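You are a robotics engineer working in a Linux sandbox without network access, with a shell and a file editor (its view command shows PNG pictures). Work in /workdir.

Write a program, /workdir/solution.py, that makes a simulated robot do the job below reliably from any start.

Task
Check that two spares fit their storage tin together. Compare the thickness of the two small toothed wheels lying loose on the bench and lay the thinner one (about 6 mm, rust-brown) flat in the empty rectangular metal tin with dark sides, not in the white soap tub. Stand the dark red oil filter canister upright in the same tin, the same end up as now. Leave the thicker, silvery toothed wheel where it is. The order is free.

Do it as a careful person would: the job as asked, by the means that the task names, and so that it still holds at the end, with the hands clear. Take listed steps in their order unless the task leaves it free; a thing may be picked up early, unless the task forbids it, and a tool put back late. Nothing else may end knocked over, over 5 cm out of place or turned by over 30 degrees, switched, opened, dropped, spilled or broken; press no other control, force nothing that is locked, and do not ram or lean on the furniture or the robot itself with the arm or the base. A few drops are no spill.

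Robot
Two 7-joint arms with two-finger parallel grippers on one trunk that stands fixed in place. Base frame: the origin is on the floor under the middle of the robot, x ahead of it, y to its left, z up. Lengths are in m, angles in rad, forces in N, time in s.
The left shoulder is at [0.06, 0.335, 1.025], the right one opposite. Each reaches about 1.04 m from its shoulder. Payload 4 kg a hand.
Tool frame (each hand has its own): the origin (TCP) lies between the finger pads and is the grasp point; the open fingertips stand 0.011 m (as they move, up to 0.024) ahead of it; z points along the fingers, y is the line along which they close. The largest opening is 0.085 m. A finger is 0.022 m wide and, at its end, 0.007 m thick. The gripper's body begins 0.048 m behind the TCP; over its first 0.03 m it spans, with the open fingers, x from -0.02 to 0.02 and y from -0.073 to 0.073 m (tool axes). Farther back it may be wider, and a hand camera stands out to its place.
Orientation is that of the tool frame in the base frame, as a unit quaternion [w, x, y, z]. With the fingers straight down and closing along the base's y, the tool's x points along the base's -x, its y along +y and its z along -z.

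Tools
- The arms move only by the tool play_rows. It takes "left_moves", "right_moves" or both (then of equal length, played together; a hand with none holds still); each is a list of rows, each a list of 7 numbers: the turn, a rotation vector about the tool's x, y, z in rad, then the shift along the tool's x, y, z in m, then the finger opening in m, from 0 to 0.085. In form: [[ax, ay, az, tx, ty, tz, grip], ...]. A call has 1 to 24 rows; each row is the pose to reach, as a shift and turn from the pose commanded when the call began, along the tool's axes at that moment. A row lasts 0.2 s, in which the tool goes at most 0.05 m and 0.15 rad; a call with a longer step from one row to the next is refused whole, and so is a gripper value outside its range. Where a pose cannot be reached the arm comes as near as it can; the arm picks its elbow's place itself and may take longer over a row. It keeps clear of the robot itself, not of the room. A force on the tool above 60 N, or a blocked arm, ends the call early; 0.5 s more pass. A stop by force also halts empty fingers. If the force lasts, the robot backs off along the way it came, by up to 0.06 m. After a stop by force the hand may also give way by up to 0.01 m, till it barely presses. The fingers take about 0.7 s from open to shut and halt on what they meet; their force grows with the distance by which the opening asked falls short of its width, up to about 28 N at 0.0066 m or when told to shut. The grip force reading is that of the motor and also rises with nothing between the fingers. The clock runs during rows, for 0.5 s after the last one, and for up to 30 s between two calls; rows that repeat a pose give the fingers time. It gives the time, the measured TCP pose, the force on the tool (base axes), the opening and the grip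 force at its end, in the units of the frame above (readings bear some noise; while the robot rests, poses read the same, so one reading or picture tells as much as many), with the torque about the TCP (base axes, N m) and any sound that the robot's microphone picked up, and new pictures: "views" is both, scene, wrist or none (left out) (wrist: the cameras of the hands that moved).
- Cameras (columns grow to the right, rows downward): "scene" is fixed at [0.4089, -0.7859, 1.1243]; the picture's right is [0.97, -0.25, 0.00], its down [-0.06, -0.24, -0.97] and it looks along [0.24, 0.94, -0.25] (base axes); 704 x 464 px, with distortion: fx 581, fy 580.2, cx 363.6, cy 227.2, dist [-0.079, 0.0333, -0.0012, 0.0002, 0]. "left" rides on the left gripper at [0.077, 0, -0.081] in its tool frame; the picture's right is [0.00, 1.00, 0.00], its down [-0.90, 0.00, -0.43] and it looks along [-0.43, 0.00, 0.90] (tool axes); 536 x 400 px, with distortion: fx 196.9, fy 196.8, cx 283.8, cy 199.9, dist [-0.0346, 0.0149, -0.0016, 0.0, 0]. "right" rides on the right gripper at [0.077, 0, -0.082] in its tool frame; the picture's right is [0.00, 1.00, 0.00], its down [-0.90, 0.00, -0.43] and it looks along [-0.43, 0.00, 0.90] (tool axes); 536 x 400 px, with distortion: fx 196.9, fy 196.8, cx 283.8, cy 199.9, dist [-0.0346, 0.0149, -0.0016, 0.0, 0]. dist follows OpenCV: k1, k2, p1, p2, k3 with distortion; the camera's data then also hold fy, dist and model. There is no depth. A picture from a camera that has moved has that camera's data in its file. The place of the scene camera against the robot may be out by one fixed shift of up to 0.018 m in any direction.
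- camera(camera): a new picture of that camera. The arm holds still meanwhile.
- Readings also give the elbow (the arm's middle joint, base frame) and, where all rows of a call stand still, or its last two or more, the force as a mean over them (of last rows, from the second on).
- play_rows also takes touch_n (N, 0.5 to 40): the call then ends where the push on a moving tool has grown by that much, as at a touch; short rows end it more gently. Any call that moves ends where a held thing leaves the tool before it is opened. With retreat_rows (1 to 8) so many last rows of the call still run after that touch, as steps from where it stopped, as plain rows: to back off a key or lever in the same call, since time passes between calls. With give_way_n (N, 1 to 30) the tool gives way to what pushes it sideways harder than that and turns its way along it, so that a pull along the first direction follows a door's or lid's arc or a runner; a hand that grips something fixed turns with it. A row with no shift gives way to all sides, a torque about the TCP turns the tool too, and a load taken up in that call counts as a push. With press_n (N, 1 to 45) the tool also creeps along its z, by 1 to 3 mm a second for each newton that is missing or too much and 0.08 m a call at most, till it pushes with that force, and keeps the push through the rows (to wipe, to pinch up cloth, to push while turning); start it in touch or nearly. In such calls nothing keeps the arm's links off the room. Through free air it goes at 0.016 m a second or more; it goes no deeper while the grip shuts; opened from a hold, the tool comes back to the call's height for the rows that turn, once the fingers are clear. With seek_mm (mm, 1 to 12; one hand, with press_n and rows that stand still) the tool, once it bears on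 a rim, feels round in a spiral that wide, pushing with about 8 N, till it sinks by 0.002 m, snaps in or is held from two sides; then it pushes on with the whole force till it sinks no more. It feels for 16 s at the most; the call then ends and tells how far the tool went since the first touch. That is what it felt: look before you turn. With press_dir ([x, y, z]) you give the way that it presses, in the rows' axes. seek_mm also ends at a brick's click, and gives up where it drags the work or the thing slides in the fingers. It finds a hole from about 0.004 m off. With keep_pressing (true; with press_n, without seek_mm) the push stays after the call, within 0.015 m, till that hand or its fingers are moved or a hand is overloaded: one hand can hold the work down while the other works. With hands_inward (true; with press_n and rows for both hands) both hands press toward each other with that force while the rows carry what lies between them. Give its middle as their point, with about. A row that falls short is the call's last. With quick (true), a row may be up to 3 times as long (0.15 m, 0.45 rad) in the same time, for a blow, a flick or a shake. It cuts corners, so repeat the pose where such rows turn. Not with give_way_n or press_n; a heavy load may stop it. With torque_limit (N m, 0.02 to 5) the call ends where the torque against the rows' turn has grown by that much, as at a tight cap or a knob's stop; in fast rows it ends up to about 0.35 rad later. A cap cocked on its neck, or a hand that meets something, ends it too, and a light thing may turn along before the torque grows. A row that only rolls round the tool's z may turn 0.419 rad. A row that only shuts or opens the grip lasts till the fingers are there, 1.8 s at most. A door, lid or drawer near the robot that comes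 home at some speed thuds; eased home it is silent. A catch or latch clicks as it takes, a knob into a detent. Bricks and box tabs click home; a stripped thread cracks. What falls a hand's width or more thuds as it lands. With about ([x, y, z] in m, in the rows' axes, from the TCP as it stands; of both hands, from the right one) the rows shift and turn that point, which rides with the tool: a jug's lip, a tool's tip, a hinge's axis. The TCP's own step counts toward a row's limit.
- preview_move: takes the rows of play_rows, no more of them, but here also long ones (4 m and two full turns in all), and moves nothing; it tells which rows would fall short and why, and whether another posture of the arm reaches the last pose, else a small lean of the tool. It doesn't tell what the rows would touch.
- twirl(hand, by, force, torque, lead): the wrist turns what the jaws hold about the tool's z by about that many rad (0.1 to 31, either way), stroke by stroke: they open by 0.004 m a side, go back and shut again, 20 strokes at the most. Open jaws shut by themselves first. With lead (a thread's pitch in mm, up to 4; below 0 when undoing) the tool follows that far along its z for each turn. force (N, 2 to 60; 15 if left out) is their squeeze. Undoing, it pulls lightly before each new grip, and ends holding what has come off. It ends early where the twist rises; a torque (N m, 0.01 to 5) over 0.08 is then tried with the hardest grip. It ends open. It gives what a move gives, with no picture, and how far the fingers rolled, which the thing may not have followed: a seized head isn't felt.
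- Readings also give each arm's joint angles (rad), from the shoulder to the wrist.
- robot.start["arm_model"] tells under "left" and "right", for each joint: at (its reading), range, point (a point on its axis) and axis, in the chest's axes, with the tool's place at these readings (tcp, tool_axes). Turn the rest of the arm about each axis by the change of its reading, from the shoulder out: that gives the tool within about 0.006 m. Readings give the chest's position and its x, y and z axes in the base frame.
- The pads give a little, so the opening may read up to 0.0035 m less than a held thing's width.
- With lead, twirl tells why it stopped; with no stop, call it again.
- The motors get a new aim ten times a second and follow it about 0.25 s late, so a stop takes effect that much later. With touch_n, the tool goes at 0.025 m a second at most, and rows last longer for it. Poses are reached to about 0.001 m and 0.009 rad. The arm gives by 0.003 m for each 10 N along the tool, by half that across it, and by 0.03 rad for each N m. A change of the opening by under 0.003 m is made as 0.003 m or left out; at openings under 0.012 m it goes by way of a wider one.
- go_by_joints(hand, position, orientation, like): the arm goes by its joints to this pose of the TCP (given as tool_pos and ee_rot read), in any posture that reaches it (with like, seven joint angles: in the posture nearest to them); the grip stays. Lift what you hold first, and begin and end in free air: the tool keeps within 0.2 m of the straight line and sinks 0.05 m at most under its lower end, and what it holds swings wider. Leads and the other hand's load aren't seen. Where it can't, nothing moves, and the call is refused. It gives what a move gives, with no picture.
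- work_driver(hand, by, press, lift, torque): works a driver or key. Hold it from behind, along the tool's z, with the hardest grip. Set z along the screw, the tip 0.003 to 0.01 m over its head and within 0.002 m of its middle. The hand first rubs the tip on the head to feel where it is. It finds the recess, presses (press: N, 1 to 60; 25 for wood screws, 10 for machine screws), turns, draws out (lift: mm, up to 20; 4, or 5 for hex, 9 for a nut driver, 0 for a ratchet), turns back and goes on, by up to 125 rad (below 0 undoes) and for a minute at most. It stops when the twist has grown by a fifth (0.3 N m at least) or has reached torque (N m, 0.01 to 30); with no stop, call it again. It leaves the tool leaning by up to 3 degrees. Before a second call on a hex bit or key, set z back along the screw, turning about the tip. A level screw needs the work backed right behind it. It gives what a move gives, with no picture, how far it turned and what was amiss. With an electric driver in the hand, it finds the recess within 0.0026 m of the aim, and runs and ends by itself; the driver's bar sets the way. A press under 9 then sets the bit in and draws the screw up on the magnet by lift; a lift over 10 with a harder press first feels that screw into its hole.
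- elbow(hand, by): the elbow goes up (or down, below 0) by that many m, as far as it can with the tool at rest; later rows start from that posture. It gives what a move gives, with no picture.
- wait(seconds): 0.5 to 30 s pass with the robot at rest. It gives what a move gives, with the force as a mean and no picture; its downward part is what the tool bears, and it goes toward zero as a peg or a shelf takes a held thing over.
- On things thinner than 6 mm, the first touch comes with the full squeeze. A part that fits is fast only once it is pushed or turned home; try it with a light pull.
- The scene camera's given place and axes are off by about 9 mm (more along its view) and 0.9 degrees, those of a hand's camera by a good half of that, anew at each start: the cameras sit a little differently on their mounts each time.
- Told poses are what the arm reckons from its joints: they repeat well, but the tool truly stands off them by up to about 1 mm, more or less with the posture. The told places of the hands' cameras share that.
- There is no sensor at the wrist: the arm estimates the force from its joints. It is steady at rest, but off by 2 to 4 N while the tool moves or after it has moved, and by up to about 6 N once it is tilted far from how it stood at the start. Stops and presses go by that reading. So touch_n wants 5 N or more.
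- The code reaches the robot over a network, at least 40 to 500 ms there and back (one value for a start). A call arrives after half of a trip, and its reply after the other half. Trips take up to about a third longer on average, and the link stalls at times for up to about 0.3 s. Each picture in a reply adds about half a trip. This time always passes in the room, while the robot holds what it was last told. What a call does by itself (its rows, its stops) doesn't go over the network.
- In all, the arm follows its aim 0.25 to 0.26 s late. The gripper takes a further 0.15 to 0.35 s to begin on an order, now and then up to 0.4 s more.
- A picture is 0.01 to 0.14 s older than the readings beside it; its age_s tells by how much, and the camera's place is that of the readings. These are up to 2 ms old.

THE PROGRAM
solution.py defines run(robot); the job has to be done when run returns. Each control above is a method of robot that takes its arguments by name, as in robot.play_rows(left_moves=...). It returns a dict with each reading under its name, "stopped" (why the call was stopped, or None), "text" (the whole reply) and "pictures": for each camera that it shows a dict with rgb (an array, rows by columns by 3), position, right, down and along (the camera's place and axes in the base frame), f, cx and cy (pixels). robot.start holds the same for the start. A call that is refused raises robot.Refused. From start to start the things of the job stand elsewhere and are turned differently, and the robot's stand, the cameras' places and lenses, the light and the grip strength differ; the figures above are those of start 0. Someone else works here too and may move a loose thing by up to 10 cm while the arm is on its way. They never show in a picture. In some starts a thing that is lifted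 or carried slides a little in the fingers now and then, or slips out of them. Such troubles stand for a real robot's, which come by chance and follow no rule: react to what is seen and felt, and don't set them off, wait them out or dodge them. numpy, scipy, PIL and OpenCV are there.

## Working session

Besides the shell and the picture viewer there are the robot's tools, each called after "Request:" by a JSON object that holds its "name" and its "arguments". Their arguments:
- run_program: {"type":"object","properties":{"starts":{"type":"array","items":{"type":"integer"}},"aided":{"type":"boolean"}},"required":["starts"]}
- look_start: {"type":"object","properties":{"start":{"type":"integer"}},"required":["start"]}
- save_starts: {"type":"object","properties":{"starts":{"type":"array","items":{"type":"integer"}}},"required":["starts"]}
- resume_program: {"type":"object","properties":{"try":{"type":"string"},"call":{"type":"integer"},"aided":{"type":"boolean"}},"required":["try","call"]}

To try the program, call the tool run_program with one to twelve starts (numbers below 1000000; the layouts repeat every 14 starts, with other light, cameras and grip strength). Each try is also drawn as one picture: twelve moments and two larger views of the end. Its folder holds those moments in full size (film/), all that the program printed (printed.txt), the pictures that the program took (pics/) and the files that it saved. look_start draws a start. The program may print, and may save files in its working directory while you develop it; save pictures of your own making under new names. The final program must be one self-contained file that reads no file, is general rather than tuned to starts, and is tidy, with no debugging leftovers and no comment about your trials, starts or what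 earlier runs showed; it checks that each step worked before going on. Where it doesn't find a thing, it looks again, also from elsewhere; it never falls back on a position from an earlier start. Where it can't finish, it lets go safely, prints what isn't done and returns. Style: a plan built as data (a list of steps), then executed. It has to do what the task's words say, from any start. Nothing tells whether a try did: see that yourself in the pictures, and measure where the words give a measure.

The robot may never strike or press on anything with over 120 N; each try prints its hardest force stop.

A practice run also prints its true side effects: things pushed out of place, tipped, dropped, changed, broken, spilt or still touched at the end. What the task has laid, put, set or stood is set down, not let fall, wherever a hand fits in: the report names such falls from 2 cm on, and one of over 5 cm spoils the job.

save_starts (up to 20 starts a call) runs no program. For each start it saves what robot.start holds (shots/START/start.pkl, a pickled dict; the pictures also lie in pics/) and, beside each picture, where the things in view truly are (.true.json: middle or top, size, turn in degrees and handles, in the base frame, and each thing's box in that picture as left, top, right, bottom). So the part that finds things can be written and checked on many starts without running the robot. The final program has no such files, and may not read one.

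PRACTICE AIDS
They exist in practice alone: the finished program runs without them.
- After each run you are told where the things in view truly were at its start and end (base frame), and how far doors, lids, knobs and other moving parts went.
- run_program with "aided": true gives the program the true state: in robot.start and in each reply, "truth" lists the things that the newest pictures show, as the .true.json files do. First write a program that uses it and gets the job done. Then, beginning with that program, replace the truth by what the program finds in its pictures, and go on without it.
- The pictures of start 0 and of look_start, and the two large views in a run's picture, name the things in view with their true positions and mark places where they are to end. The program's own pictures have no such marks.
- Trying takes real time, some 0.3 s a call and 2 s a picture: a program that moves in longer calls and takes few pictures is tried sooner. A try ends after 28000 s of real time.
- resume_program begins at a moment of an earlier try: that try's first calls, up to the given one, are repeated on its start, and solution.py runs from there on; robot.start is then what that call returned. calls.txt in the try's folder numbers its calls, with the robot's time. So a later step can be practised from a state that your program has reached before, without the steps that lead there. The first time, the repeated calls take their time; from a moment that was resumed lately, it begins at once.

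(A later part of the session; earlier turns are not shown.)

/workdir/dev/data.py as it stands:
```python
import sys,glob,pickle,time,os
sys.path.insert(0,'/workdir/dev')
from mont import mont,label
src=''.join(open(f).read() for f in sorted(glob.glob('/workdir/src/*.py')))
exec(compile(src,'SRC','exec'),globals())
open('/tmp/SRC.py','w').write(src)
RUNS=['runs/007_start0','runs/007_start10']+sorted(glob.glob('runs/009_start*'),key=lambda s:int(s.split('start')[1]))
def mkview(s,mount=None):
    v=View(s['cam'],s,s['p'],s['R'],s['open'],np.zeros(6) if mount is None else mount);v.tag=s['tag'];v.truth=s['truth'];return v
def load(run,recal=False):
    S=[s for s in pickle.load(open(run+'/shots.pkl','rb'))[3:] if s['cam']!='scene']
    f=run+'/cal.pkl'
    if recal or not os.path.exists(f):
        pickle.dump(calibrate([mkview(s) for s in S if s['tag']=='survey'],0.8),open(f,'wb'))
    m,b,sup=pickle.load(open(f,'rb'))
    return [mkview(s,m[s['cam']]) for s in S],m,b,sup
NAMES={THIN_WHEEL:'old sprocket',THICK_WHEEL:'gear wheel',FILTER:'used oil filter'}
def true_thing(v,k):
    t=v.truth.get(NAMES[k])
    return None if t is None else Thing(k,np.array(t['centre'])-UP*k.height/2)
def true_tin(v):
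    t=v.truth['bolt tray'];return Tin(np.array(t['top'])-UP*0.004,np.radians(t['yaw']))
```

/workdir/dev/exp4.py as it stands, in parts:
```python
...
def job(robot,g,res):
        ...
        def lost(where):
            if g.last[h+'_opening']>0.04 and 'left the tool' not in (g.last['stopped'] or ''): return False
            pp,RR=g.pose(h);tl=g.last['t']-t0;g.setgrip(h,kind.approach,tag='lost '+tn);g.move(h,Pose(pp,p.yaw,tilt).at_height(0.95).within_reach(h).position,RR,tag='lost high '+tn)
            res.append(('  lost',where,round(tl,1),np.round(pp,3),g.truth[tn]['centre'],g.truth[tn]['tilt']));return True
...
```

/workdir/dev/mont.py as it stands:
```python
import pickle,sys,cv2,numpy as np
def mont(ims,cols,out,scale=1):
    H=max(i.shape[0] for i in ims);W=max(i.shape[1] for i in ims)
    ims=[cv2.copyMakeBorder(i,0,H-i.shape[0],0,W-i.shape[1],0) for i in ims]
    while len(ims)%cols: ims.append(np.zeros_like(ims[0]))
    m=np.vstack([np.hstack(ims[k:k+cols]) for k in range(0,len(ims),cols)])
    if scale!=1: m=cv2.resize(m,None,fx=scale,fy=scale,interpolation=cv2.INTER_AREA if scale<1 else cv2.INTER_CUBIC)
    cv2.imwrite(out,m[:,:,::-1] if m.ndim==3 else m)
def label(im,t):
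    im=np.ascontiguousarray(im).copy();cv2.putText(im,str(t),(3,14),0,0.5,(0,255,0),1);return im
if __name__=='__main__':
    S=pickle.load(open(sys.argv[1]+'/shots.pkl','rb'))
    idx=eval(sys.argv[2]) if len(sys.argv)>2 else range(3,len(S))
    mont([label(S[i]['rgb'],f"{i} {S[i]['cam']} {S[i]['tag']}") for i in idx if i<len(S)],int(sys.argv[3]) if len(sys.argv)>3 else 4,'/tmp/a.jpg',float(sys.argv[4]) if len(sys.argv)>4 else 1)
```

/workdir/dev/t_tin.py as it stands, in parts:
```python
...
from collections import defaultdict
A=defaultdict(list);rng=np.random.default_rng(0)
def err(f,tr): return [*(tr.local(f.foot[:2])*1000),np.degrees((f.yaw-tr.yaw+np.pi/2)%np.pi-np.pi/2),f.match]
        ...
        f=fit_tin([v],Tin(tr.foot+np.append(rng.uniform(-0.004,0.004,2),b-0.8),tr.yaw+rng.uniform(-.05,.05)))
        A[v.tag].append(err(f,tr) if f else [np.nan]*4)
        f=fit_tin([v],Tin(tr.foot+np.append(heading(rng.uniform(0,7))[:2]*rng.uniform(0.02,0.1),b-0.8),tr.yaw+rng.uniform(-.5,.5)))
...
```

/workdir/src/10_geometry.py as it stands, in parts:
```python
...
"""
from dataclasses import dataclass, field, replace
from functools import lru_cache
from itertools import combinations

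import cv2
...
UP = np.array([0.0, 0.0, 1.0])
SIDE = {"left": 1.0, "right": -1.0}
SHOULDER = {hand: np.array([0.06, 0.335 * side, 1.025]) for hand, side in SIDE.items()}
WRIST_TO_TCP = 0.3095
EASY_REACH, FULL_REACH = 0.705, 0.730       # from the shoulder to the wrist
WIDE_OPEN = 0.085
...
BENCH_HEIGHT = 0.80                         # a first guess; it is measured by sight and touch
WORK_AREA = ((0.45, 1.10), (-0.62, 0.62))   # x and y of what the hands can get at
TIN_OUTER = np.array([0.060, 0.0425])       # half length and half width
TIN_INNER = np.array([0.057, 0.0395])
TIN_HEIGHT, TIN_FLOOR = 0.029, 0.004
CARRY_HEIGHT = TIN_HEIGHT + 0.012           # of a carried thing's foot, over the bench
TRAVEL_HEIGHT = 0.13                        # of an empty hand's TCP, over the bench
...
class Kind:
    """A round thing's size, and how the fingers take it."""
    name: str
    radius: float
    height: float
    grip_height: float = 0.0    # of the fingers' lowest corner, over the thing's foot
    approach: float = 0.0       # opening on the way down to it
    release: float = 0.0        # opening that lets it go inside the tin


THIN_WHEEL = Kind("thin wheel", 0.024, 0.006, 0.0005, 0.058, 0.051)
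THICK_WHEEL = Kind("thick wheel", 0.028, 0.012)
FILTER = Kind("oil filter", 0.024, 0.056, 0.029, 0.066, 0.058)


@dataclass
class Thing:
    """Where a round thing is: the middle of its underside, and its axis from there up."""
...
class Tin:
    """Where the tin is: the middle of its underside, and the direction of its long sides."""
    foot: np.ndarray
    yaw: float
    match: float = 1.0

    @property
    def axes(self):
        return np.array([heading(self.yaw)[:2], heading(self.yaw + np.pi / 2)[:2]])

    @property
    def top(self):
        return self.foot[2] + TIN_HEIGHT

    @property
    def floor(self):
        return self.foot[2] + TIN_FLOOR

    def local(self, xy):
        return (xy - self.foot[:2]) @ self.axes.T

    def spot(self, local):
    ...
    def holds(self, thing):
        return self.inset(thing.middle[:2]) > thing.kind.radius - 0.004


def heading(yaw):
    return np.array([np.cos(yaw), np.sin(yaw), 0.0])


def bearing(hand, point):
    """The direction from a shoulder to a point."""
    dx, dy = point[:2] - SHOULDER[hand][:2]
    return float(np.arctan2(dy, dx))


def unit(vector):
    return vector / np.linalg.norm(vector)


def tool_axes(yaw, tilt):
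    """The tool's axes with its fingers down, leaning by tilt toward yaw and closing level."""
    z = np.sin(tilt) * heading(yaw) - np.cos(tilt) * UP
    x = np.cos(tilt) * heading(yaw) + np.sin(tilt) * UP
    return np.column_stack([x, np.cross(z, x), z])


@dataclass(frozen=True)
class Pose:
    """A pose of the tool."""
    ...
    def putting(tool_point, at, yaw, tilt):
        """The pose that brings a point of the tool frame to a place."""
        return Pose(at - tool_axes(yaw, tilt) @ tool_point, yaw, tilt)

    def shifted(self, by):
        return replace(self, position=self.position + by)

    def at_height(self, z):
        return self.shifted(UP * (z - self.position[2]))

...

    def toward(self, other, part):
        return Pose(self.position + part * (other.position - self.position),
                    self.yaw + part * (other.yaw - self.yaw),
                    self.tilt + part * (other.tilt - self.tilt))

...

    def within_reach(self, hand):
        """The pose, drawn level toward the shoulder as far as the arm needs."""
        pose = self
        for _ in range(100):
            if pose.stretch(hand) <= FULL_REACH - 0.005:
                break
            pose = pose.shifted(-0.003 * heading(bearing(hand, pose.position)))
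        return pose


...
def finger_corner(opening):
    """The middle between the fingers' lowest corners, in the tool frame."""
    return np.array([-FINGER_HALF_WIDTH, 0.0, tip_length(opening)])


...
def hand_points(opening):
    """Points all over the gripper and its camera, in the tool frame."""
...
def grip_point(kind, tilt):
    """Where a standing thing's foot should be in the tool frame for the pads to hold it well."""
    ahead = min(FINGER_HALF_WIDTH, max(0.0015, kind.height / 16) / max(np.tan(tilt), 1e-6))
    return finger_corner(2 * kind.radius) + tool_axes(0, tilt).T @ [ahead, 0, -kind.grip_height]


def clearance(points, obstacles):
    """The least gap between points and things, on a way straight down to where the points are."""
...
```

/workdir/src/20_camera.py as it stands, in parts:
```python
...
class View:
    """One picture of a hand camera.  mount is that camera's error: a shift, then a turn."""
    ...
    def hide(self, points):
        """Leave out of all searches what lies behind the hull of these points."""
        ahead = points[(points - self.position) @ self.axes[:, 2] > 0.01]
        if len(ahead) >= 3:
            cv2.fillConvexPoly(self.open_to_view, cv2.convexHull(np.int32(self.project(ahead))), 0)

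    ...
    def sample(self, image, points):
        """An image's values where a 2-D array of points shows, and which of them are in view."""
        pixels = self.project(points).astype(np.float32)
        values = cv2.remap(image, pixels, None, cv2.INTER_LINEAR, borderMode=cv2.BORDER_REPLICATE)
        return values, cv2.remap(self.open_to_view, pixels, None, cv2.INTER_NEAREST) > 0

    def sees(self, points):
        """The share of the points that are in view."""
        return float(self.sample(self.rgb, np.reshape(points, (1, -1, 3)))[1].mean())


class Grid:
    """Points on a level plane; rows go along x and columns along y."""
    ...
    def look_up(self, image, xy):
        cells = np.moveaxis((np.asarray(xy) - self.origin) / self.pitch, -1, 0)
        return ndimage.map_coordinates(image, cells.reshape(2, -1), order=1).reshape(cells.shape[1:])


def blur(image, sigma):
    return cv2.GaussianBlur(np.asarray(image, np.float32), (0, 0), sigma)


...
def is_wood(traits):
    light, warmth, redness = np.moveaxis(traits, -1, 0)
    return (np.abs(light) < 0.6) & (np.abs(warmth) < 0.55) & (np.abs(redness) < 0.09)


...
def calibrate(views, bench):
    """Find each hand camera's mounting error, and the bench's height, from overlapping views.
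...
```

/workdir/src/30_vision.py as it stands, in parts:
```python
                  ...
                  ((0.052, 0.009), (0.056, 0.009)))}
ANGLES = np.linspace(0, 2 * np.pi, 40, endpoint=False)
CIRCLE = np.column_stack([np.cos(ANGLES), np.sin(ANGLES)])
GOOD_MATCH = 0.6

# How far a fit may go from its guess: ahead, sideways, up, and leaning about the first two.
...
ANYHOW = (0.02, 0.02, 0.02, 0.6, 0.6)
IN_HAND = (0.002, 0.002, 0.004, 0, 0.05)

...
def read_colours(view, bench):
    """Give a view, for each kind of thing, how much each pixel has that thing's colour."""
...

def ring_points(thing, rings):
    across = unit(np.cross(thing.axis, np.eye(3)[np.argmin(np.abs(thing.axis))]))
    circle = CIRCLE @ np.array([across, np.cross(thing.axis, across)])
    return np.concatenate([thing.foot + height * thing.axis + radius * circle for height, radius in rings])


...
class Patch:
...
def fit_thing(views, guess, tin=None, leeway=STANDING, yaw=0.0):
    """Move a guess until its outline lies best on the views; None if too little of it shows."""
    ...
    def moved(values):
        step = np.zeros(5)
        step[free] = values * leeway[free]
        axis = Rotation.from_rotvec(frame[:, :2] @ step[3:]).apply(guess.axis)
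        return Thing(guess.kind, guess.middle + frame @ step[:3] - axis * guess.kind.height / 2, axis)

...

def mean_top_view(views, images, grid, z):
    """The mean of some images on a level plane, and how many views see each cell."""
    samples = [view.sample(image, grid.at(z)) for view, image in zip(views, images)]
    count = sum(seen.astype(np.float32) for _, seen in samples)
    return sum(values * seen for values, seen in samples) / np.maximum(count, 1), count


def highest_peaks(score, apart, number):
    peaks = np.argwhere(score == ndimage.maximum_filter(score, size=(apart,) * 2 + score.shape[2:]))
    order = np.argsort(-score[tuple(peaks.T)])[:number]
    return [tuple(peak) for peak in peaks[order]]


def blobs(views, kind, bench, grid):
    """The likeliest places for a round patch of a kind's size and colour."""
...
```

```bash
cd /workdir; cat > src/35_tin.py <<'E'

RIM = TIN_OUTER - 0.0013        # the bright line along the top of the walls
RIM_HEIGHT = 0.028


def rim_response(views, tin, wall, across):
    """How much the views look like a rim, at places along a wall and to either side of it."""
    along = np.arange(-1, 1.001, 0.002 / RIM[1 - wall % 2]) * (RIM[1 - wall % 2] - 0.008)
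    outward, sideways = (heading(tin.yaw + k * np.pi / 2) for k in (wall, wall + 1))
    points = (tin.foot + UP * RIM_HEIGHT + outward * (RIM[wall % 2] + across[:, None])
              + sideways * along[:, None, None])
    total, weight = np.zeros((2,) + points.shape[:2])
    for view in views:
        distance = np.linalg.norm(view.position - points.mean((0, 1)))
        gap = outward * max(0.0026, 2 * distance / view.focal[0])
        (on, seen), (inner, seen_in), (outer, seen_out) = (
            view.sample(view.traits, points + shift) for shift in (0, -gap, gap))
        ridge = np.tanh((on - inner)[..., 0] / 0.3) + np.tanh((on - outer)[..., 0] / 0.3)
        step = np.tanh((outer - on)[..., 1] / 0.5)
        counts = (seen & seen_in & seen_out) * min(1.0, 0.2 / distance) ** 2
        total += counts * (ridge + step) / 3
        weight += counts
    return along, total, weight


def fit_tin(views, guess):
    """Move a guess until the rim lies best on the views; None if too little of it shows."""
    tin = guess
    for reach, swing in ((0.028, 0.25), (0.004, 0.03)):
        across, turns = np.linspace(-reach, reach, 81), np.linspace(-swing, swing, 25)
        total, weight = np.zeros((2, len(turns), 2, len(across)))
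        for wall in range(4):
            along, *maps = rim_response(views, tin, wall, across)
            rows = np.arange(len(along))[None, :, None]
            columns = np.arange(len(across)) - turns[:, None, None] * along[:, None] / (across[1] - across[0])
            for sums, image in zip((total, weight), maps):
                sheared = ndimage.map_coordinates(image, np.broadcast_arrays(rows, columns), order=1)
                sums[:, wall % 2] += sheared.sum(1)[:, ::1 if wall < 2 else -1]
        score = total / (weight + 0.25 * weight.max((0, 2), keepdims=True) + 1.0) * 1.25
        turn = np.argmax((score.max(2) * np.sqrt(weight.mean((0, 2)))).sum(1))
        best = score[turn].argmax(1)
        if weight[turn, [0, 1], best].min() < 3.0:
            return None
        shift = np.append(across[best] @ tin.axes, 0)
        tin = Tin(tin.foot + shift, tin.yaw + turns[turn], float(score[turn].max(1).min()))
    return tin


def tin_guesses(views, bench, grid):
    """The likeliest places for a grey oblong of the tin's size on the wood."""
    grey, count = mean_top_view(views, [view.grey for view in views], grid, bench + TIN_HEIGHT)
    contrast = np.float32((grey - 0.5) * (count > 0))
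    offsets = np.arange(-42, 43) * grid.pitch
    cells = np.stack(np.meshgrid(offsets, offsets, indexing="ij"), axis=-1)
    yaws = np.arange(0, np.pi, np.pi / 24)
    scores = []
    for yaw in yaws:
        inset = Tin(np.zeros(3), yaw).inset(cells)
        inside, outside = inset > -0.002, (inset < -0.004) & (inset > -0.016)
        scores.append(cv2.filter2D(contrast, -1, np.float32(inside / inside.sum() - outside / outside.sum())))
    score, turn = np.max(scores, axis=0), np.argmax(scores, axis=0)
    return [Tin(np.append(grid.xy[peak], bench), yaws[turn[peak]])
            for peak in highest_peaks(score, 25, 4) if score[peak] > 0.2]
E
cat >> dev/t_tin.py <<'E'
for n,a in sorted(B.items()):
    a=np.array(a);print(n,'tool frame mean',np.round(a.mean(0),2),'sd',np.round(a.std(0),2))
print(np.round(np.array(B['hover old sprocket'])[1::2].T,1));print(np.round(np.array(B['hover used oil filter'])[1::2].T,1))
E
sed -i 's/^A=defaultdict(list);/A=defaultdict(list);B=defaultdict(list);/; s/^        A\[v.tag\].append(err(f,tr) if f else \[np.nan\]\*4)/&\n        if f: yaw=np.arctan2(v.tool_rotation[1,0],v.tool_rotation[0,0]);B[v.tag].append(Rotation.from_rotvec(-UP*yaw).apply(f.foot-tr.foot)[:2]*1000)/' dev/t_tin.py; python dev/t_tin.py
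```

```text
start0 [-0.7  0.2 -0.   0.6] [0.58 0.04 0.04 0.01] 0.7s
start10 [-0.2  1.1  0.   0.6] [0.56 0.03 0.03 0.02] 0.7s
start2 [-0.7  0.6 -0.4  0.5] [0.49 0.05 0.03 0.03] 0.7s
start3 [-0.1 -0.1 -0.2  0.5] [0.5  0.03 0.02 0.01] 0.7s
start4 [ 0.6 -0.4  0.3  0.4] [0.44 0.06 0.03 0.01] 0.7s
start5 [-0.4  0.1  0.1  0.6] [0.63 0.04 0.03 0.02] 0.7s
start6 [-0.1 -0.6 -0.5  0.6] [0.63 0.07 0.06 0.02] 0.7s
start7 [0.2 0.8 0.2 0.5] [0.53 0.05 0.03 0.01] 0.7s
start8 [ 0.5 -0.5 -0.1  0.5] [0.52 0.05 0.05 0.02] 0.6s
start9 [-1.6  0.5  0.1  0.6] [0.65 0.05 0.03 0.01] 0.7s
start12 [ 0.7 -0.1 -0.   0.6] [0.55 0.04 0.02 0.01] 0.6s
start13 [ 1.   1.4 -0.6  0.6] [0.61 0.11 0.04 0.01] 0.6s
start14 [-0.6 -0.3  0.1  0.7] [0.67 0.06 0.03 0.02] 0.7s
start15 [ 0.   0.8 -0.2  0.6] [0.57 0.05 0.04 0.02] 0.7s
after old sprocket 14 none 0 sd [0.69 0.74 0.28] max [1.3 1.3 0.6] match [0.54 0.58 0.67 0.74 0.76]
after used oil filter 14 none 0 sd [0.76 0.69 0.35] max [1.9 1.4 0.7] match [0.33 0.53 0.6  0.72 0.76]
after2 old sprocket 14 none 0 sd [0.51 0.64 0.28] max [1.  1.2 0.5] match [0.41 0.46 0.56 0.72 0.76]
after2 used oil filter 14 none 0 sd [0.56 0.53 0.24] max [1.7 1.2 0.5] match [0.39 0.4  0.57 0.7  0.75]
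false 140 none 13 sd [0. 0. 0.] max [0. 0. 0.] match [-0.01  0.01  0.04  0.26  0.83]
hover old sprocket 28 none 0 sd [0.78 0.73 0.35] max [1.7 1.2 0.8] match [0.56 0.66 0.74 0.79 0.83]
hover used oil filter 28 none 0 sd [0.61 0.71 0.29] max [1.6 1.3 0.7] match [0.57 0.61 0.77 0.81 0.83]
in old sprocket 14 none 0 sd [0.78 0.67 0.37] max [1.7 1.  0.7] match [0.58 0.74 0.78 0.82 0.84]
in used oil filter 14 none 0 sd [0.59 0.67 0.33] max [1.8 1.2 0.7] match [0.5  0.6  0.74 0.81 0.84]
after old sprocket tool frame mean [ 0.51 -0.02] sd [0.57 0.67]
after used oil filter tool frame mean [0.3  0.45] sd [0.45 0.74]
after2 old sprocket tool frame mean [ 0.23 -0.03] sd [0.47 0.62]
after2 used oil filter tool frame mean [-0.15  0.36] sd [0.34 0.58]
hover old sprocket tool frame mean [ 0.48 -0.29] sd [0.68 0.6 ]
hover used oil filter tool frame mean [0.44 0.25] sd [0.44 0.66]
in old sprocket tool frame mean [ 0.4  -0.42] sd [0.68 0.51]
in used oil filter tool frame mean [0.27 0.15] sd [0.5  0.68]
[[ 0.9  0.5 -0.5 -0.3  0.5  0.6  1.2  0.8  0.6  1.2  0.5  1.8 -0.7  0.5]
 [-0.4 -0.9 -0.8  0.6  0.3 -1.2 -1.7  0.3 -0.2  0.3  0.3 -0.4  0.1 -0.1]]
[[ 0.4  1.2  0.1 -0.2  0.4  0.8  0.5  0.2  0.4 -0.3  0.9  0.8 -0.2  0.7]
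 [-0.2 -0.1 -0.7  0.3  0.2  0.1 -0.1  0.8  0.5  1.7 -0.5  1.3  0.4  0.1]]
```

```bash
cd /workdir; cat > dev/t_thick.py <<'E'
from data import *
def sweep(views,wheel,f):
    around=np.linspace(0,2*np.pi,96,endpoint=False)
    radii=np.linspace(0.15,1.0,18)*wheel.kind.radius
    face=wheel.foot+radii[:,None,None]*np.array([heading(a) for a in around])
    views=[v for v in views if v.sees(face)>0.97]
    ims=[f(v) for v in views]
    hs=np.arange(0,0.02,0.0005);M=[]
    for h in hs:
        F=np.array([v.sample(i,face+UP*h)[0] for v,i in zip(views,ims)]);F-=F.mean((1,2),keepdims=True);F/=F.std((1,2),keepdims=True)+1e-6
        M.append(F.mean(0))
    if not views: return 0,0,0,0
    k=np.argmax([m.var() for m in M])
    sp=np.abs(np.fft.rfft(M[k][-4:].mean(0)))[1:]**2
    n=7+np.argmax(sp[7:26])
    return len(views),round(hs[k]*1000,1),n+1,round(sp[n-1:n+2].sum()/sp.sum(),2)
for r in RUNS:
    V,m,b,sup=load(r)
    S=[v for v in V if v.tag=='survey'];tin=true_tin(S[-1]);line=r[9:]
    for v in S: read_colours(v,b)
    for k in (THIN_WHEEL,THICK_WHEEL):
        tr=true_thing(S[-1],k)
        c=[fit_thing(S,Thing(k,np.append(xy,b)),tin) for xy in blobs(S,k,b,Grid(WORK_AREA,0.002))]
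        c=sorted([x for x in c if x and x.match>0.45],key=lambda x:-x.match)
        for x in c:
            line+=f'\n   {k.name} {np.linalg.norm(x.foot-tr.foot)<0.004} {x.match:.2f} '+' '.join(str(tuple(map(float,sweep(S,x,f)))) for f in (lambda v:v.traits[...,0].copy(),lambda v:v.shade[k]))
    print(line)
E
python dev/t_thick.py
```

```text
start0
   thin wheel True 0.78 (3.0, 8.0, 11.0, 0.7300000190734863) (3.0, 3.5, 11.0, 0.75)
   thin wheel False 0.47 (1.0, 19.0, 8.0, 0.1899999976158142) (1.0, 14.0, 8.0, 0.019999999552965164)
   thick wheel False 0.75 (3.0, 17.5, 10.0, 0.009999999776482582) (3.0, 18.0, 13.0, 0.009999999776482582)
   thick wheel True 0.75 (3.0, 12.0, 16.0, 0.8399999737739563) (3.0, 10.0, 15.0, 0.5400000214576721)
   thick wheel False 0.63 (1.0, 2.5, 9.0, 0.029999999329447746) (1.0, 19.5, 8.0, 0.009999999776482582)
   thick wheel False 0.56 (1.0, 0.0, 8.0, 0.05000000074505806) (1.0, 0.0, 9.0, 0.029999999329447746)
start10
   thin wheel True 0.75 (4.0, 7.5, 10.0, 0.4300000071525574) (4.0, 3.5, 11.0, 0.8500000238418579)
   thick wheel True 0.73 (5.0, 11.5, 16.0, 0.949999988079071) (5.0, 10.0, 16.0, 0.7699999809265137)
   thick wheel False 0.70 (1.0, 1.5, 10.0, 0.0) (1.0, 19.5, 9.0, 0.009999999776482582)
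   thick wheel False 0.51 (3.0, 0.0, 9.0, 0.0) (3.0, 19.5, 8.0, 0.009999999776482582)
   thick wheel False 0.45 (3.0, 0.0, 8.0, 0.0) (3.0, 19.5, 8.0, 0.019999999552965164)
start2
   thin wheel True 0.71 (4.0, 8.5, 11.0, 0.41999998688697815) (4.0, 3.5, 11.0, 0.7099999785423279)
   thick wheel True 0.69 (4.0, 12.5, 16.0, 0.7200000286102295) (4.0, 11.0, 15.0, 0.6399999856948853)
   thick wheel False 0.56 (5.0, 8.0, 9.0, 0.029999999329447746) (5.0, 0.0, 8.0, 0.019999999552965164)
   thick wheel False 0.56 (1.0, 0.0, 8.0, 0.009999999776482582) (1.0, 7.5, 9.0, 0.019999999552965164)
   thick wheel False 0.50 (2.0, 0.0, 8.0, 0.0) (2.0, 19.5, 8.0, 0.019999999552965164)
start3
   thin wheel True 0.68 (5.0, 8.5, 11.0, 0.4300000071525574) (5.0, 3.0, 11.0, 0.7599999904632568)
   thick wheel True 0.75 (4.0, 12.0, 15.0, 0.6899999976158142) (4.0, 11.0, 16.0, 0.7099999785423279)
   thick wheel False 0.59 (1.0, 13.5, 11.0, 0.009999999776482582) (1.0, 5.0, 10.0, 0.009999999776482582)
   thick wheel False 0.50 (3.0, 0.0, 14.0, 0.0) (3.0, 19.5, 8.0, 0.009999999776482582)
   thick wheel False 0.50 (4.0, 9.0, 10.0, 0.029999999329447746) (4.0, 10.5, 8.0, 0.30000001192092896)
start4
   thin wheel True 0.78 (3.0, 8.5, 11.0, 0.4099999964237213) (3.0, 3.5, 11.0, 0.8999999761581421)
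   thick wheel True 0.75 (5.0, 12.0, 16.0, 0.9399999976158142) (5.0, 11.0, 16.0, 0.8399999737739563)
   thick wheel False 0.69 (1.0, 1.0, 11.0, 0.009999999776482582) (1.0, 0.5, 9.0, 0.009999999776482582)
   thick wheel False 0.49 (2.0, 0.0, 8.0, 0.009999999776482582) (2.0, 19.5, 8.0, 0.019999999552965164)
   thick wheel False 0.45 (3.0, 0.0, 9.0, 0.0) (3.0, 19.5, 8.0, 0.019999999552965164)
start5
   thin wheel True 0.80 (1.0, 19.5, 10.0, 0.019999999552965164) (1.0, 19.5, 9.0, 0.009999999776482582)
   thick wheel True 0.78 (3.0, 12.0, 16.0, 0.9100000262260437) (3.0, 10.5, 16.0, 0.8299999833106995)
   thick wheel False 0.77 (3.0, 16.0, 10.0, 0.009999999776482582) (3.0, 17.5, 13.0, 0.009999999776482582)
   thick wheel False 0.72 (1.0, 5.5, 9.0, 0.009999999776482582) (1.0, 0.0, 12.0, 0.009999999776482582)
   thick wheel False 0.60 (1.0, 8.5, 9.0, 0.009999999776482582) (1.0, 19.0, 9.0, 0.009999999776482582)
start6
   thin wheel True 0.74 (3.0, 8.0, 11.0, 0.5400000214576721) (3.0, 4.0, 11.0, 0.7099999785423279)
   thick wheel True 0.75 (4.0, 12.5, 16.0, 0.9300000071525574) (4.0, 10.5, 16.0, 0.7900000214576721)
   thick wheel False 0.58 (1.0, 0.0, 8.0, 0.019999999552965164) (1.0, 1.0, 9.0, 0.009999999776482582)
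   thick wheel False 0.54 (1.0, 0.0, 10.0, 0.009999999776482582) (1.0, 12.0, 8.0, 0.019999999552965164)
   thick wheel False 0.48 (4.0, 0.0, 8.0, 0.009999999776482582) (4.0, 19.5, 9.0, 0.019999999552965164)
start7
   thin wheel True 0.71 (4.0, 8.0, 11.0, 0.4099999964237213) (4.0, 4.5, 11.0, 0.9200000166893005)
   thick wheel False 0.74 (2.0, 0.0, 8.0, 0.009999999776482582) (2.0, 19.5, 15.0, 0.0)
   thick wheel True 0.73 (4.0, 11.5, 16.0, 0.8500000238418579) (4.0, 9.5, 16.0, 0.7599999904632568)
   thick wheel False 0.68 (1.0, 0.0, 10.0, 0.019999999552965164) (1.0, 0.0, 10.0, 0.009999999776482582)
   thick wheel False 0.58 (1.0, 0.0, 8.0, 0.019999999552965164) (1.0, 19.5, 8.0, 0.019999999552965164)
start8
   thin wheel True 0.70 (3.0, 5.5, 11.0, 0.5699999928474426) (3.0, 2.5, 11.0, 0.8299999833106995)
   thick wheel True 0.73 (5.0, 12.5, 16.0, 0.9200000166893005) (5.0, 11.5, 16.0, 0.8799999952316284)
   thick wheel False 0.59 (1.0, 0.0, 8.0, 0.019999999552965164) (1.0, 0.5, 10.0, 0.009999999776482582)
   thick wheel False 0.55 (2.0, 0.0, 9.0, 0.009999999776482582) (2.0, 7.5, 8.0, 0.019999999552965164)
   thick wheel False 0.48 (4.0, 0.0, 8.0, 0.009999999776482582) (4.0, 19.5, 9.0, 0.019999999552965164)
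start9
   thin wheel True 0.75 (4.0, 6.0, 10.0, 0.5400000214576721) (4.0, 2.5, 11.0, 0.6899999976158142)
   thick wheel True 0.73 (3.0, 11.5, 16.0, 0.8600000143051147) (3.0, 10.5, 16.0, 0.8700000047683716)
   thick wheel False 0.57 (2.0, 0.5, 10.0, 0.0) (2.0, 1.0, 8.0, 0.05000000074505806)
   thick wheel False 0.54 (1.0, 0.5, 8.0, 0.009999999776482582) (1.0, 15.5, 10.0, 0.019999999552965164)
   thick wheel False 0.52 (3.0, 0.0, 12.0, 0.0) (3.0, 19.5, 9.0, 0.009999999776482582)Traceback (most recent call last):
  File "/workdir/dev/t_thick.py", line 26, in <module>
    line+=f'\n   {k.name} {np.linalg.norm(x.foot-tr.foot)<0.004} {x.match:.2f} '+' '.join(str(tuple(map(float,sweep(S,x,f)))) for f in (lambda v:v.traits[...,0].copy(),lambda v:v.shade[k]))
                                                                                 ~~~~~~~~^^^^^^^^^^^^^^^^^^^^^^^^^^^^^^^^^^^^^^^^^^^^^^^^^^^^^^^^^^^^^^^^^^^^^^^^^^^^^^^^^^^^^^^^^^^^^^^^^^^^
  File "/workdir/dev/t_thick.py", line 26, in <genexpr>
    line+=f'\n   {k.name} {np.linalg.norm(x.foot-tr.foot)<0.004} {x.match:.2f} '+' '.join(str(tuple(map(float,sweep(S,x,f)))) for f in (lambda v:v.traits[...,0].copy(),lambda v:v.shade[k]))
                                                                                                              ~~~~~^^^^^^^
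  File "/workdir/dev/t_thick.py", line 10, in sweep
    F=np.array([v.sample(i,face+UP*h)[0] for v,i in zip(views,ims)]);F-=F.mean((1,2),keepdims=True);F/=F.std((1,2),keepdims=True)+1e-6
                                                                        ~~~~~~^^^^^^^^^^^^^^^^^^^^^
    rcount = _count_reduce_items(arr, axis, keepdims=keepdims, where=where)
    items *= arr.shape[mu.normalize_axis_index(ax, arr.ndim)]
                       ~~~~~~~~~~~~~~~~~~~~~~~^^^^^^^^^^^^^^
numpy.exceptions.AxisError: axis 1 is out of bounds for array of dimension 1
```

```bash
cd /workdir; cat > dev/t_hand.py <<'E'
from data import *
from collections import defaultdict
A=defaultdict(list)
for r in RUNS:
    V,m,b,sup=load(r)
    for i,v in enumerate(V):
        if not v.tag.startswith(('shut','hover','low')): continue
        read_colours(v,b)
        k=[k for k in NAMES if NAMES[k] in v.tag][0];tr=true_thing(v,k);tin=true_tin(v)
        yaw=np.arctan2(v.tool_rotation[0,1],-v.tool_rotation[1,1]);rot=Rotation.from_rotvec(-UP*yaw)
        if v.tag.startswith('low'): low=fit_thing([v],replace(tr,foot=np.append(tr.foot[:2],b)),tin);lowtr=tr;continue
        if v.tag.startswith('shut'):
            held=v.tool_rotation.T@(low.foot-v.tool_position);held[1]=0
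            g=Thing(k,v.tool_position+v.tool_rotation@held)
            f=fit_thing([v],g,None,STANDING,yaw);held2=v.tool_rotation.T@(f.foot-v.tool_position);continue
        if v.opening<0.044 or np.linalg.norm(tr.foot[:2]-tin.foot[:2])>0.05 or V[i+1].tag.startswith('hover'): continue
        g=Thing(k,v.tool_position+v.tool_rotation@held);g2=Thing(k,v.tool_position+v.tool_rotation@held2)
        fits={'none':g,'shut':g2}
        for n,l in {'xy':(0.002,0.002,0,0,0),'xyz':IN_HAND,'x':(0.002,0,0,0,0)}.items(): fits[n]=fit_thing([v],g,None,l,yaw)
        v.hide(ring_points(g,((0,0.026),(k.height,0.026))))
        t=fit_tin([v],replace(tin,foot=np.append(tin.foot[:2],b)))
        for n,f in fits.items(): A[k.name,n].append([*rot.apply((f.foot-t.foot)-(tr.foot-tin.foot))*1000,f.match])
for n,a in sorted(A.items()):
    a=np.array(a);print(n,len(a),'mean',np.round(a.mean(0),2),'sd',np.round(a.std(0)[:3],2),'max',np.round(np.abs(a).max(0)[:3],1),round(a[:,3].min(),2))
E
python dev/t_hand.py
```

```text
Traceback (most recent call last):
  File "/workdir/dev/t_hand.py", line 15, in <module>
    f=fit_thing([v],g,None,STANDING,yaw);held2=v.tool_rotation.T@(f.foot-v.tool_position);continue
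                                                                  ^^^^^^
AttributeError: 'NoneType' object has no attribute 'foot'
```

```bash
cd /workdir; python - <<'E'
s=open('dev/t_hand.py').read()
s=s.replace("f=fit_thing([v],g,None,STANDING,yaw);","f=fit_thing([v],g,None,STANDING,yaw)\n            if f is None: print(r,i,v.tag,v.opening,low.foot,tr.foot,v.tool_position);f=g\n            ")
open('dev/t_hand.py','w').write(s)
E
python dev/t_hand.py
```

```text
runs/009_start12 10 shut old sprocket 0.0 [0.64878748 0.01260972 0.80000532] [ 0.734 -0.012  0.8  ] [0.6478 0.0123 0.8238]
('oil filter', 'none') 14 mean [-0.19  0.05  0.43  1.  ] sd [0.46 0.48 1.28] max [1.3 1.  4.9] 1.0
('oil filter', 'shut') 14 mean [-0.18 -0.33  0.43  1.  ] sd [0.49 0.52 1.28] max [1.2 1.1 4.9] 1.0
('oil filter', 'x') 14 mean [0.08 0.05 0.43 0.86] sd [1.2  0.48 1.28] max [4.2 1.  4.9] 0.83
('oil filter', 'xy') 14 mean [ 0.09 -0.27  0.43  0.87] sd [1.21 0.54 1.28] max [4.3 1.1 4.9] 0.84
('oil filter', 'xyz') 14 mean [-0.83 -0.24 -1.45  0.88] sd [0.67 0.57 1.03] max [2.4 1.1 3.5] 0.84
('thin wheel', 'none') 14 mean [-0.3   0.46 -0.03  1.  ] sd [0.38 0.51 0.71] max [0.9 1.5 2.1] 1.0
('thin wheel', 'shut') 14 mean [-0.15  0.2  -0.03  1.  ] sd [0.5  0.53 0.71] max [1.1 1.4 2.1] 1.0
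('thin wheel', 'x') 14 mean [-0.16  0.46 -0.03  0.77] sd [0.62 0.51 0.71] max [1.8 1.5 2.1] 0.66
('thin wheel', 'xy') 14 mean [-0.15  0.19 -0.03  0.77] sd [0.62 0.36 0.71] max [1.8 0.9 2.1] 0.66
('thin wheel', 'xyz') 14 mean [0.9  0.21 2.44 0.78] sd [1.29 0.42 2.93] max [3.3 1.  5.9] 0.66
```

```bash
cd /workdir; cat > dev/t_hand.py <<'E'
from data import *
from collections import defaultdict
A=defaultdict(list)
L={'x':(0.002,0,0,0,0),'z':(0,0,0.004,0,0),'xz':(0.002,0,0.004,0,0),'xzl':(0.002,0,0.004,0,0.05),'xyzl':IN_HAND}
for r in RUNS:
    V,m,b,sup=load(r)
    for i,v in enumerate(V):
        if not v.tag.startswith(('shut','hover','in')) or v.opening<0.044: continue
        read_colours(v,b)
        k=[k for k in NAMES if NAMES[k] in v.tag][0];tr=true_thing(v,k);tin=true_tin(v)
        yaw=np.arctan2(v.tool_rotation[0,1],-v.tool_rotation[1,1]);rot=Rotation.from_rotvec(-UP*yaw)
        tool=lambda t: v.tool_rotation.T@(t.foot-v.tool_position)
        if v.tag.startswith('shut'):
            held=tool(tr);ref={n:tool(fit_thing([v],tr,None,l,yaw)) for n,l in L.items()};continue
        g=Thing(k,v.tool_position+v.tool_rotation@held)
        true=rot.apply(tr.foot-g.foot)*1000
        out=[]
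        for n,l in L.items():
            f=fit_thing([v],g,None,l,yaw);d=rot.apply(v.tool_rotation@(tool(f)-ref[n]))*1000
            A[k.name,n].append([*(d-true),f.match]);out.append(np.round(d,1))
        if np.abs(true).max()>1.7: print(r,v.tag,np.round(true,1),v.truth[NAMES[k]]['tilt'],*out)
for n,a in sorted(A.items()):
    a=np.array(a);print(n,len(a),'mean',np.round(a.mean(0),2),'sd',np.round(a.std(0)[:3],2),'max',np.round(np.abs(a).max(0)[:3],1),round(a[:,3].min(),2))
E
python dev/t_hand.py
```

```text
runs/009_start13 hover old sprocket [-0.5 -0.3 -2. ] 2 [0.6 0.  0. ] [ 0.   0.  -1.1] [ 0.3 -0.  -0.5] [-0.1 -0.  -1. ] [ 0.2 -0.4 -0.7]
runs/009_start13 hover old sprocket [-0.7 -0.6 -2.1] 2 [ 0.7 -0.  -0. ] [-0.   0.  -1.2] [ 0.3 -0.  -0.7] [ 0.1 -0.  -0.9] [ 0.1 -0.5 -0.9]
runs/009_start13 in old sprocket [ 0.3 -0.1 -1.9] 2 [1.3 0.  0. ] [ 0.   0.  -1.8] [ 0.6 -0.  -1. ] [ 0.5 -0.  -1.2] [ 0.4 -0.4 -1.1]
runs/009_start13 hover used oil filter [ 0.   0.8 -5.2] 0 [ 3.5 -0.  -0. ] [-0.   0.  -4.9] [ 0.5  0.  -4.3] [ 0.4  0.  -4. ] [ 0.3  0.4 -4.2]
runs/009_start13 hover used oil filter [ 0.3  0.5 -4.9] 0 [ 3.5  0.  -0. ] [-0.  0. -5.] [ 0.6  0.  -4.2] [ 0.5  0.  -4. ] [ 0.4  0.4 -4.1]
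runs/009_start13 in used oil filter [ 0.9  0.5 -4.5] 0 [ 3.  0. -0.] [-0.  -0.  -4.1] [-0.2 -0.  -4.3] [-0.5 -0.  -4. ] [-0.4  0.2 -3.8]
('oil filter', 'x') 42 mean [ 0.09 -0.05  0.46  0.85] sd [0.89 0.47 1.27] max [3.5 1.1 5.2] 0.77
('oil filter', 'xyzl') 42 mean [-0.38  0.09  0.32  0.87] sd [0.74 0.44 0.95] max [2.4 0.9 3.6] 0.83
('oil filter', 'xz') 42 mean [-0.15 -0.05  0.19  0.86] sd [0.6  0.47 0.97] max [1.3 1.1 3.6] 0.77
('oil filter', 'xzl') 42 mean [-0.37 -0.05  0.26  0.86] sd [0.76 0.47 0.93] max [2.4 1.1 3.6] 0.77
('oil filter', 'z') 42 mean [-0.1  -0.05  0.35  0.86] sd [0.44 0.47 0.85] max [1.  1.1 2.2] 0.77
('thin wheel', 'x') 43 mean [0.11 0.08 0.05 0.76] sd [0.55 0.46 0.64] max [1.4 1.1 2.1] 0.64
('thin wheel', 'xyzl') 43 mean [-0.68  0.03 -5.4   0.77] sd [0.96 0.45 4.45] max [ 2.8  1.3 16.3] 0.65
('thin wheel', 'xz') 43 mean [-0.73  0.08 -5.47  0.77] sd [1.03 0.46 4.41] max [ 3.   1.1 16.6] 0.65
('thin wheel', 'xzl') 43 mean [-0.71  0.08 -5.44  0.77] sd [0.98 0.46 4.41] max [ 2.8  1.1 16.6] 0.65
('thin wheel', 'z') 43 mean [ 0.07  0.08 -4.18  0.76] sd [0.46 0.46 4.8 ] max [ 1.   1.1 16.7] 0.64
```

```bash
cd /workdir; python - <<'E'
s=open('src/10_geometry.py').read()
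s=s.replace('''FILTER = Kind("oil filter", 0.024, 0.056, 0.029, 0.066, 0.058)
''','''FILTER = Kind("oil filter", 0.024, 0.056, 0.029, 0.066, 0.058)
TIN = Kind("tin", 0.07, TIN_HEIGHT)
KINDS = (TIN, FILTER, THICK_WHEEL, THIN_WHEEL)
''')
s=s.replace('''    """A round thing's size, and how the fingers take it."""''','''    """A thing's size, and how the fingers take it."""''')
s=s.replace('''    yaw: float
    match: float = 1.0

    @property
    def axes(self):
        return np.array([heading''','''    yaw: float
    match: float = 1.0
    kind = TIN

    @property
    def middle(self):
        return self.foot + UP * TIN_HEIGHT / 2

    @property
    def axes(self):
        return np.array([heading''')
s=s.replace('''    def within_reach(self, hand):
        """The pose, drawn level toward the shoulder as far as the arm needs."""
        pose = self
        for _ in range(100):
            if pose.stretch(hand) <= FULL_REACH - 0.005:
                break
            pose = pose.shifted(-0.003 * heading(bearing(hand, pose.position)))
        return pose
''','''    def within_reach(self, hand, reach=FULL_REACH - 0.01):
        """The pose, drawn level toward the shoulder as far as the arm needs."""
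        wrist = self.position - WRIST_TO_TCP * self.axes[:, 2] - SHOULDER[hand]
        excess = np.linalg.norm(wrist[:2]) - np.sqrt(max(reach ** 2 - wrist[2] ** 2, 0))
        return self.shifted(-max(excess, 0) * unit(wrist * [1, 1, 0]))
''')
s=s.replace('''def unit(vector):
    return vector / np.linalg.norm(vector)
''','''def unit(vector):
    return vector / np.linalg.norm(vector)


def wrapped(angle, period=2 * np.pi):
    return (angle + period / 2) % period - period / 2


def apart(first, second):
    return float(np.linalg.norm(first.middle - second.middle))
''')
s=s.replace('''    def toward(self, other, part):''','''    def local(self, points):
        return (points - self.position) @ self.axes

    def toward(self, other, part):''')
open('src/10_geometry.py','w').write(s)

s=open('src/30_vision.py').read()
s=s.replace('''ANGLES = np.linspace(0, 2 * np.pi, 40, endpoint=False)
CIRCLE = np.column_stack([np.cos(ANGLES), np.sin(ANGLES)])
GOOD_MATCH = 0.6
''','''CIRCLE, FINE_CIRCLE = (np.array([heading(2 * np.pi * k / count)[:2] for k in range(count)])
                       for count in (40, 96))
''')
s=s.replace("IN_HAND = (0.002, 0.002, 0.004, 0, 0.05)","IN_HAND = {THIN_WHEEL: (0.002, 0, 0, 0, 0), FILTER: (0.002, 0, 0.004, 0, 0)}")
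s=s.replace('''def ring_points(thing, rings):
    across = unit(np.cross(thing.axis, np.eye(3)[np.argmin(np.abs(thing.axis))]))
    circle = CIRCLE @ np.array([across, np.cross(thing.axis, across)])
    return np.concatenate([thing.foot + height * thing.axis + radius * circle for height, radius in rings])
''','''def ring_points(thing, rings, circle=CIRCLE):
    across = unit(np.cross(thing.axis, np.eye(3)[np.argmin(np.abs(thing.axis))]))
    spokes = circle @ np.array([across, np.cross(thing.axis, across)])
    return np.concatenate([thing.foot + height * thing.axis + radius * spokes for height, radius in rings])
''')
s=s.replace('''def mean_top_view(''','''def toothedness(views, wheel):
    """The share of the colour's swing round a wheel's edge that is regular, as teeth make it."""
    rings = [(0.8 * wheel.kind.height, part * wheel.kind.radius) for part in (0.85, 0.9, 0.95, 1.0)]
    edge = ring_points(wheel, rings, FINE_CIRCLE).reshape(len(rings), -1, 3)
    shares = [0.0]
    for view in views:
        values, seen = view.sample(view.shade[wheel.kind], edge)
        values, seen = values.mean(0), seen.all(0)
        if seen.mean() > 0.5:
            power = np.abs(np.fft.rfft((values - values[seen].mean()) * seen)) ** 2
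            shares.append(np.convolve(power[9:19], np.ones(3)).max() / (power.sum() + 1.0))
    return float(max(shares))


def wheel_thickness(views, wheel, bench):
    """The height over the bench at which the views agree best on a wheel's face."""
    rings = [(0.0, part * wheel.kind.radius) for part in np.linspace(0.15, 1.0, 18)]
    face = ring_points(Thing(wheel.kind, np.append(wheel.foot[:2], bench)), rings, FINE_CIRCLE)
    images = [np.dstack([view.traits[..., 0], view.shade[wheel.kind]]) for view in views]

    def agreement(height):
        faces = np.array([view.sample(image, face[None] + UP * height)[0][0]
                          for view, image in zip(views, images)])
        faces -= faces.mean(1, keepdims=True)
        return (faces / (faces.std(1, keepdims=True) + 1e-6)).mean(0).var()

    return max(np.arange(0, 0.02, 0.0005), key=agreement)


def mean_top_view(''')
open('src/30_vision.py','w').write(s)
E
cat > src/40_scene.py <<'E'


# ------------------------------------------------------------------ what is known of the bench

class Area:
    """A part of the bench's plane, as an obstacle of some height."""

    def __init__(self, grid, mask, top):
        self.grid, self.top = grid, top
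        self.gaps = grid.pitch * (ndimage.distance_transform_edt(~mask) - ndimage.distance_transform_edt(mask))

    def distance(self, xy):
        return self.grid.look_up(self.gaps, xy)


def convincing(views, fit):
    if fit is None:
        return False
    if fit.kind is TIN:
        return fit.match > 0.25
    if fit.kind is not THICK_WHEEL and fit.match > 0.62:
        return True
    return fit.kind is not FILTER and fit.match > 0.35 and toothedness(views, fit) > 0.33


def best_fit(fits):
    return max(filter(None, fits), key=lambda fit: fit.match, default=None)


class Scene:
    """Where the things were last seen, and which of them have to be looked for."""

    def __init__(self):
        self.bench = BENCH_HEIGHT
        self.grid = Grid(WORK_AREA, 0.002)
        self.places = {}
        self.missing = set(KINDS)
        self.clutter = self.off_bench = None

    def __getitem__(self, kind):
        return self.places[kind]

    def others(self, *kinds):
        return [place for kind, place in self.places.items() if kind not in kinds]

    def support(self, xy):
        tin = self.places.get(TIN)
        return tin.floor if tin and tin.inset(xy) > 0 else self.bench

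    def rests(self, kind):
        """Whether a thing lies flat or stands upright, on the bench or on the tin's floor."""
        thing = self[kind]
        return thing.lean < 0.1 and abs(thing.foot[2] - self.support(thing.foot[:2])) < 0.005

    def in_tin(self, kind):
        return kind in self.places and TIN in self.places and self[TIN].holds(self[kind]) and self.rests(kind)

    def map_bench(self, views):
        """Tell bare wood from the clutter on it and from the drop beyond its edge."""
        wood, count = mean_top_view(views, [np.float32(is_wood(blur(view.traits, 1.0))) for view in views],
                                    self.grid, self.bench)
        bare = ndimage.binary_opening(wood * count > 0.5 * np.minimum(count, 2) + 0.1, iterations=3)
        for place in self.places.values():
            bare |= place.distance(self.grid.xy) < 0.02
        bare |= self[TIN].inset(self.grid.xy) > 0
        labels, _ = ndimage.label(bare)
        bare = labels == 1 + np.argmax(np.bincount(labels[bare] - 1))
        top = cv2.fillConvexPoly(np.zeros(bare.shape, np.uint8), cv2.convexHull(cv2.findNonZero(np.uint8(bare))), 1)
        clutter = ndimage.binary_erosion(top, iterations=8) & ~bare
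        self.clutter = Area(self.grid, ndimage.binary_opening(clutter, iterations=3), self.bench + 0.04)
        self.off_bench = Area(self.grid, top == 0, self.bench)

    def update(self, views, wanted, held=None):
        """Take the wanted things' places from new views, and those of others if they have moved."""
        for kind in KINDS:
            if kind in wanted:
                self.note(kind, self.locate(views, kind))
            elif kind is not held and kind in self.places and self.has_gone(views, kind):
                found = self.locate(views, kind)
                if found and 0.006 < apart(found, self[kind]) < 0.15:
                    self.note(kind, found)

    def note(self, kind, place):
        if place is None:
            self.missing.add(kind)
            return
        self.missing.discard(kind)
        if kind is TIN and TIN in self.places:
            old = self[TIN]
            place.yaw = old.yaw + wrapped(place.yaw - old.yaw, np.pi)
            for thing in filter(old.holds, self.others(TIN)):
                thing.foot[:2] = place.spot(old.local(thing.foot[:2]))[:2]
        self.places[kind] = place

    def has_gone(self, views, kind):
        """Whether the views show a thing's place well, and the thing not on it."""
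        old = self[kind]
        outline = ring_points(Thing(kind, old.foot), [(kind.height, kind.radius)])
        near = [view for view in views
                if view.sees(outline) > 0.8 and np.linalg.norm(view.position - old.middle) < 0.3]
        if not near:
            return False
        fit = self.fit(near, old)
        return not convincing(near, fit) or apart(fit, old) > 0.006

    def locate(self, views, kind):
        """Look for a thing where it was, then all over the views."""
        fit = self.fit(views, self[kind]) if kind in self.places else None
        if convincing(views, fit):
            return fit
        if kind is TIN:
            guesses = tin_guesses(views, self.bench, self.grid)
        else:
            guesses = [Thing(kind, np.append(xy, self.bench)) for xy in blobs(views, kind, self.bench, self.grid)]
        return best_fit(fit for fit in (self.fit(views, guess) for guess in guesses) if convincing(views, fit))

    def fit(self, views, guess):
        if guess.kind is TIN:
            return fit_tin(views, guess)
        xy = guess.middle[:2]
        return fit_thing(views, Thing(guess.kind, np.append(xy, self.support(xy))), self.places.get(TIN))
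E
cat > src/50_planner.py <<'E'


# ------------------------------------------------------------------ choosing the hand and its poses

# Places for the middle of either spare in the tin's own axes, and the slack that each leaves
# to the walls and for the other spare.
SPOTS = np.mgrid[-33:34, -15:16].reshape(2, -1).T / 1000
WALL_SLACK = np.min(TIN_INNER - np.abs(SPOTS), axis=1) - FILTER.radius
TILTS = np.radians(np.arange(0, 55, 3))
WIDEST_TURN = np.radians(100)       # of the hand's yaw from the line of the arm


def slack_beside(spot):
    """The slack that the second spare has on each spot, with the first one on this spot."""
    return np.minimum(np.linalg.norm(SPOTS - spot, axis=1) - FILTER.radius - THIN_WHEEL.radius, WALL_SLACK)


ROOM_LEFT = np.array([slack_beside(spot).max() for spot in SPOTS])


@dataclass(frozen=True)
class Choice:
    """A pose for a hand, and how awkward it is."""
    cost: float = np.inf
    hand: str = None
    pose: Pose = None


@dataclass(frozen=True)
class Transfer:
    """How to take a thing, and where to put it: on a spot of the bench, or else in the tin."""
    cost: float = np.inf
    pick: Choice = None
    spot: np.ndarray = None


def cheapest(choices, default):
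    return min(choices, key=lambda choice: choice.cost, default=default)


def shortfall(gap, wanted):
    return (np.maximum(wanted - gap, 0) / wanted) ** 2


class Planner:
    def __init__(self, scene):
        self.scene = scene
        self.failed = []        # poses that did not work out, as (hand, pose)

    def strain(self, hand, pose):
        """How awkward a pose is for the arm, with the lift from it."""
        stretch = max(pose.stretch(hand), pose.shifted(UP * CARRY_HEIGHT).stretch(hand))
        if stretch > FULL_REACH:
            return np.inf
        repeats = sum(other is hand and abs(tried.yaw - pose.yaw) < 0.2 and abs(tried.tilt - pose.tilt) < 0.12
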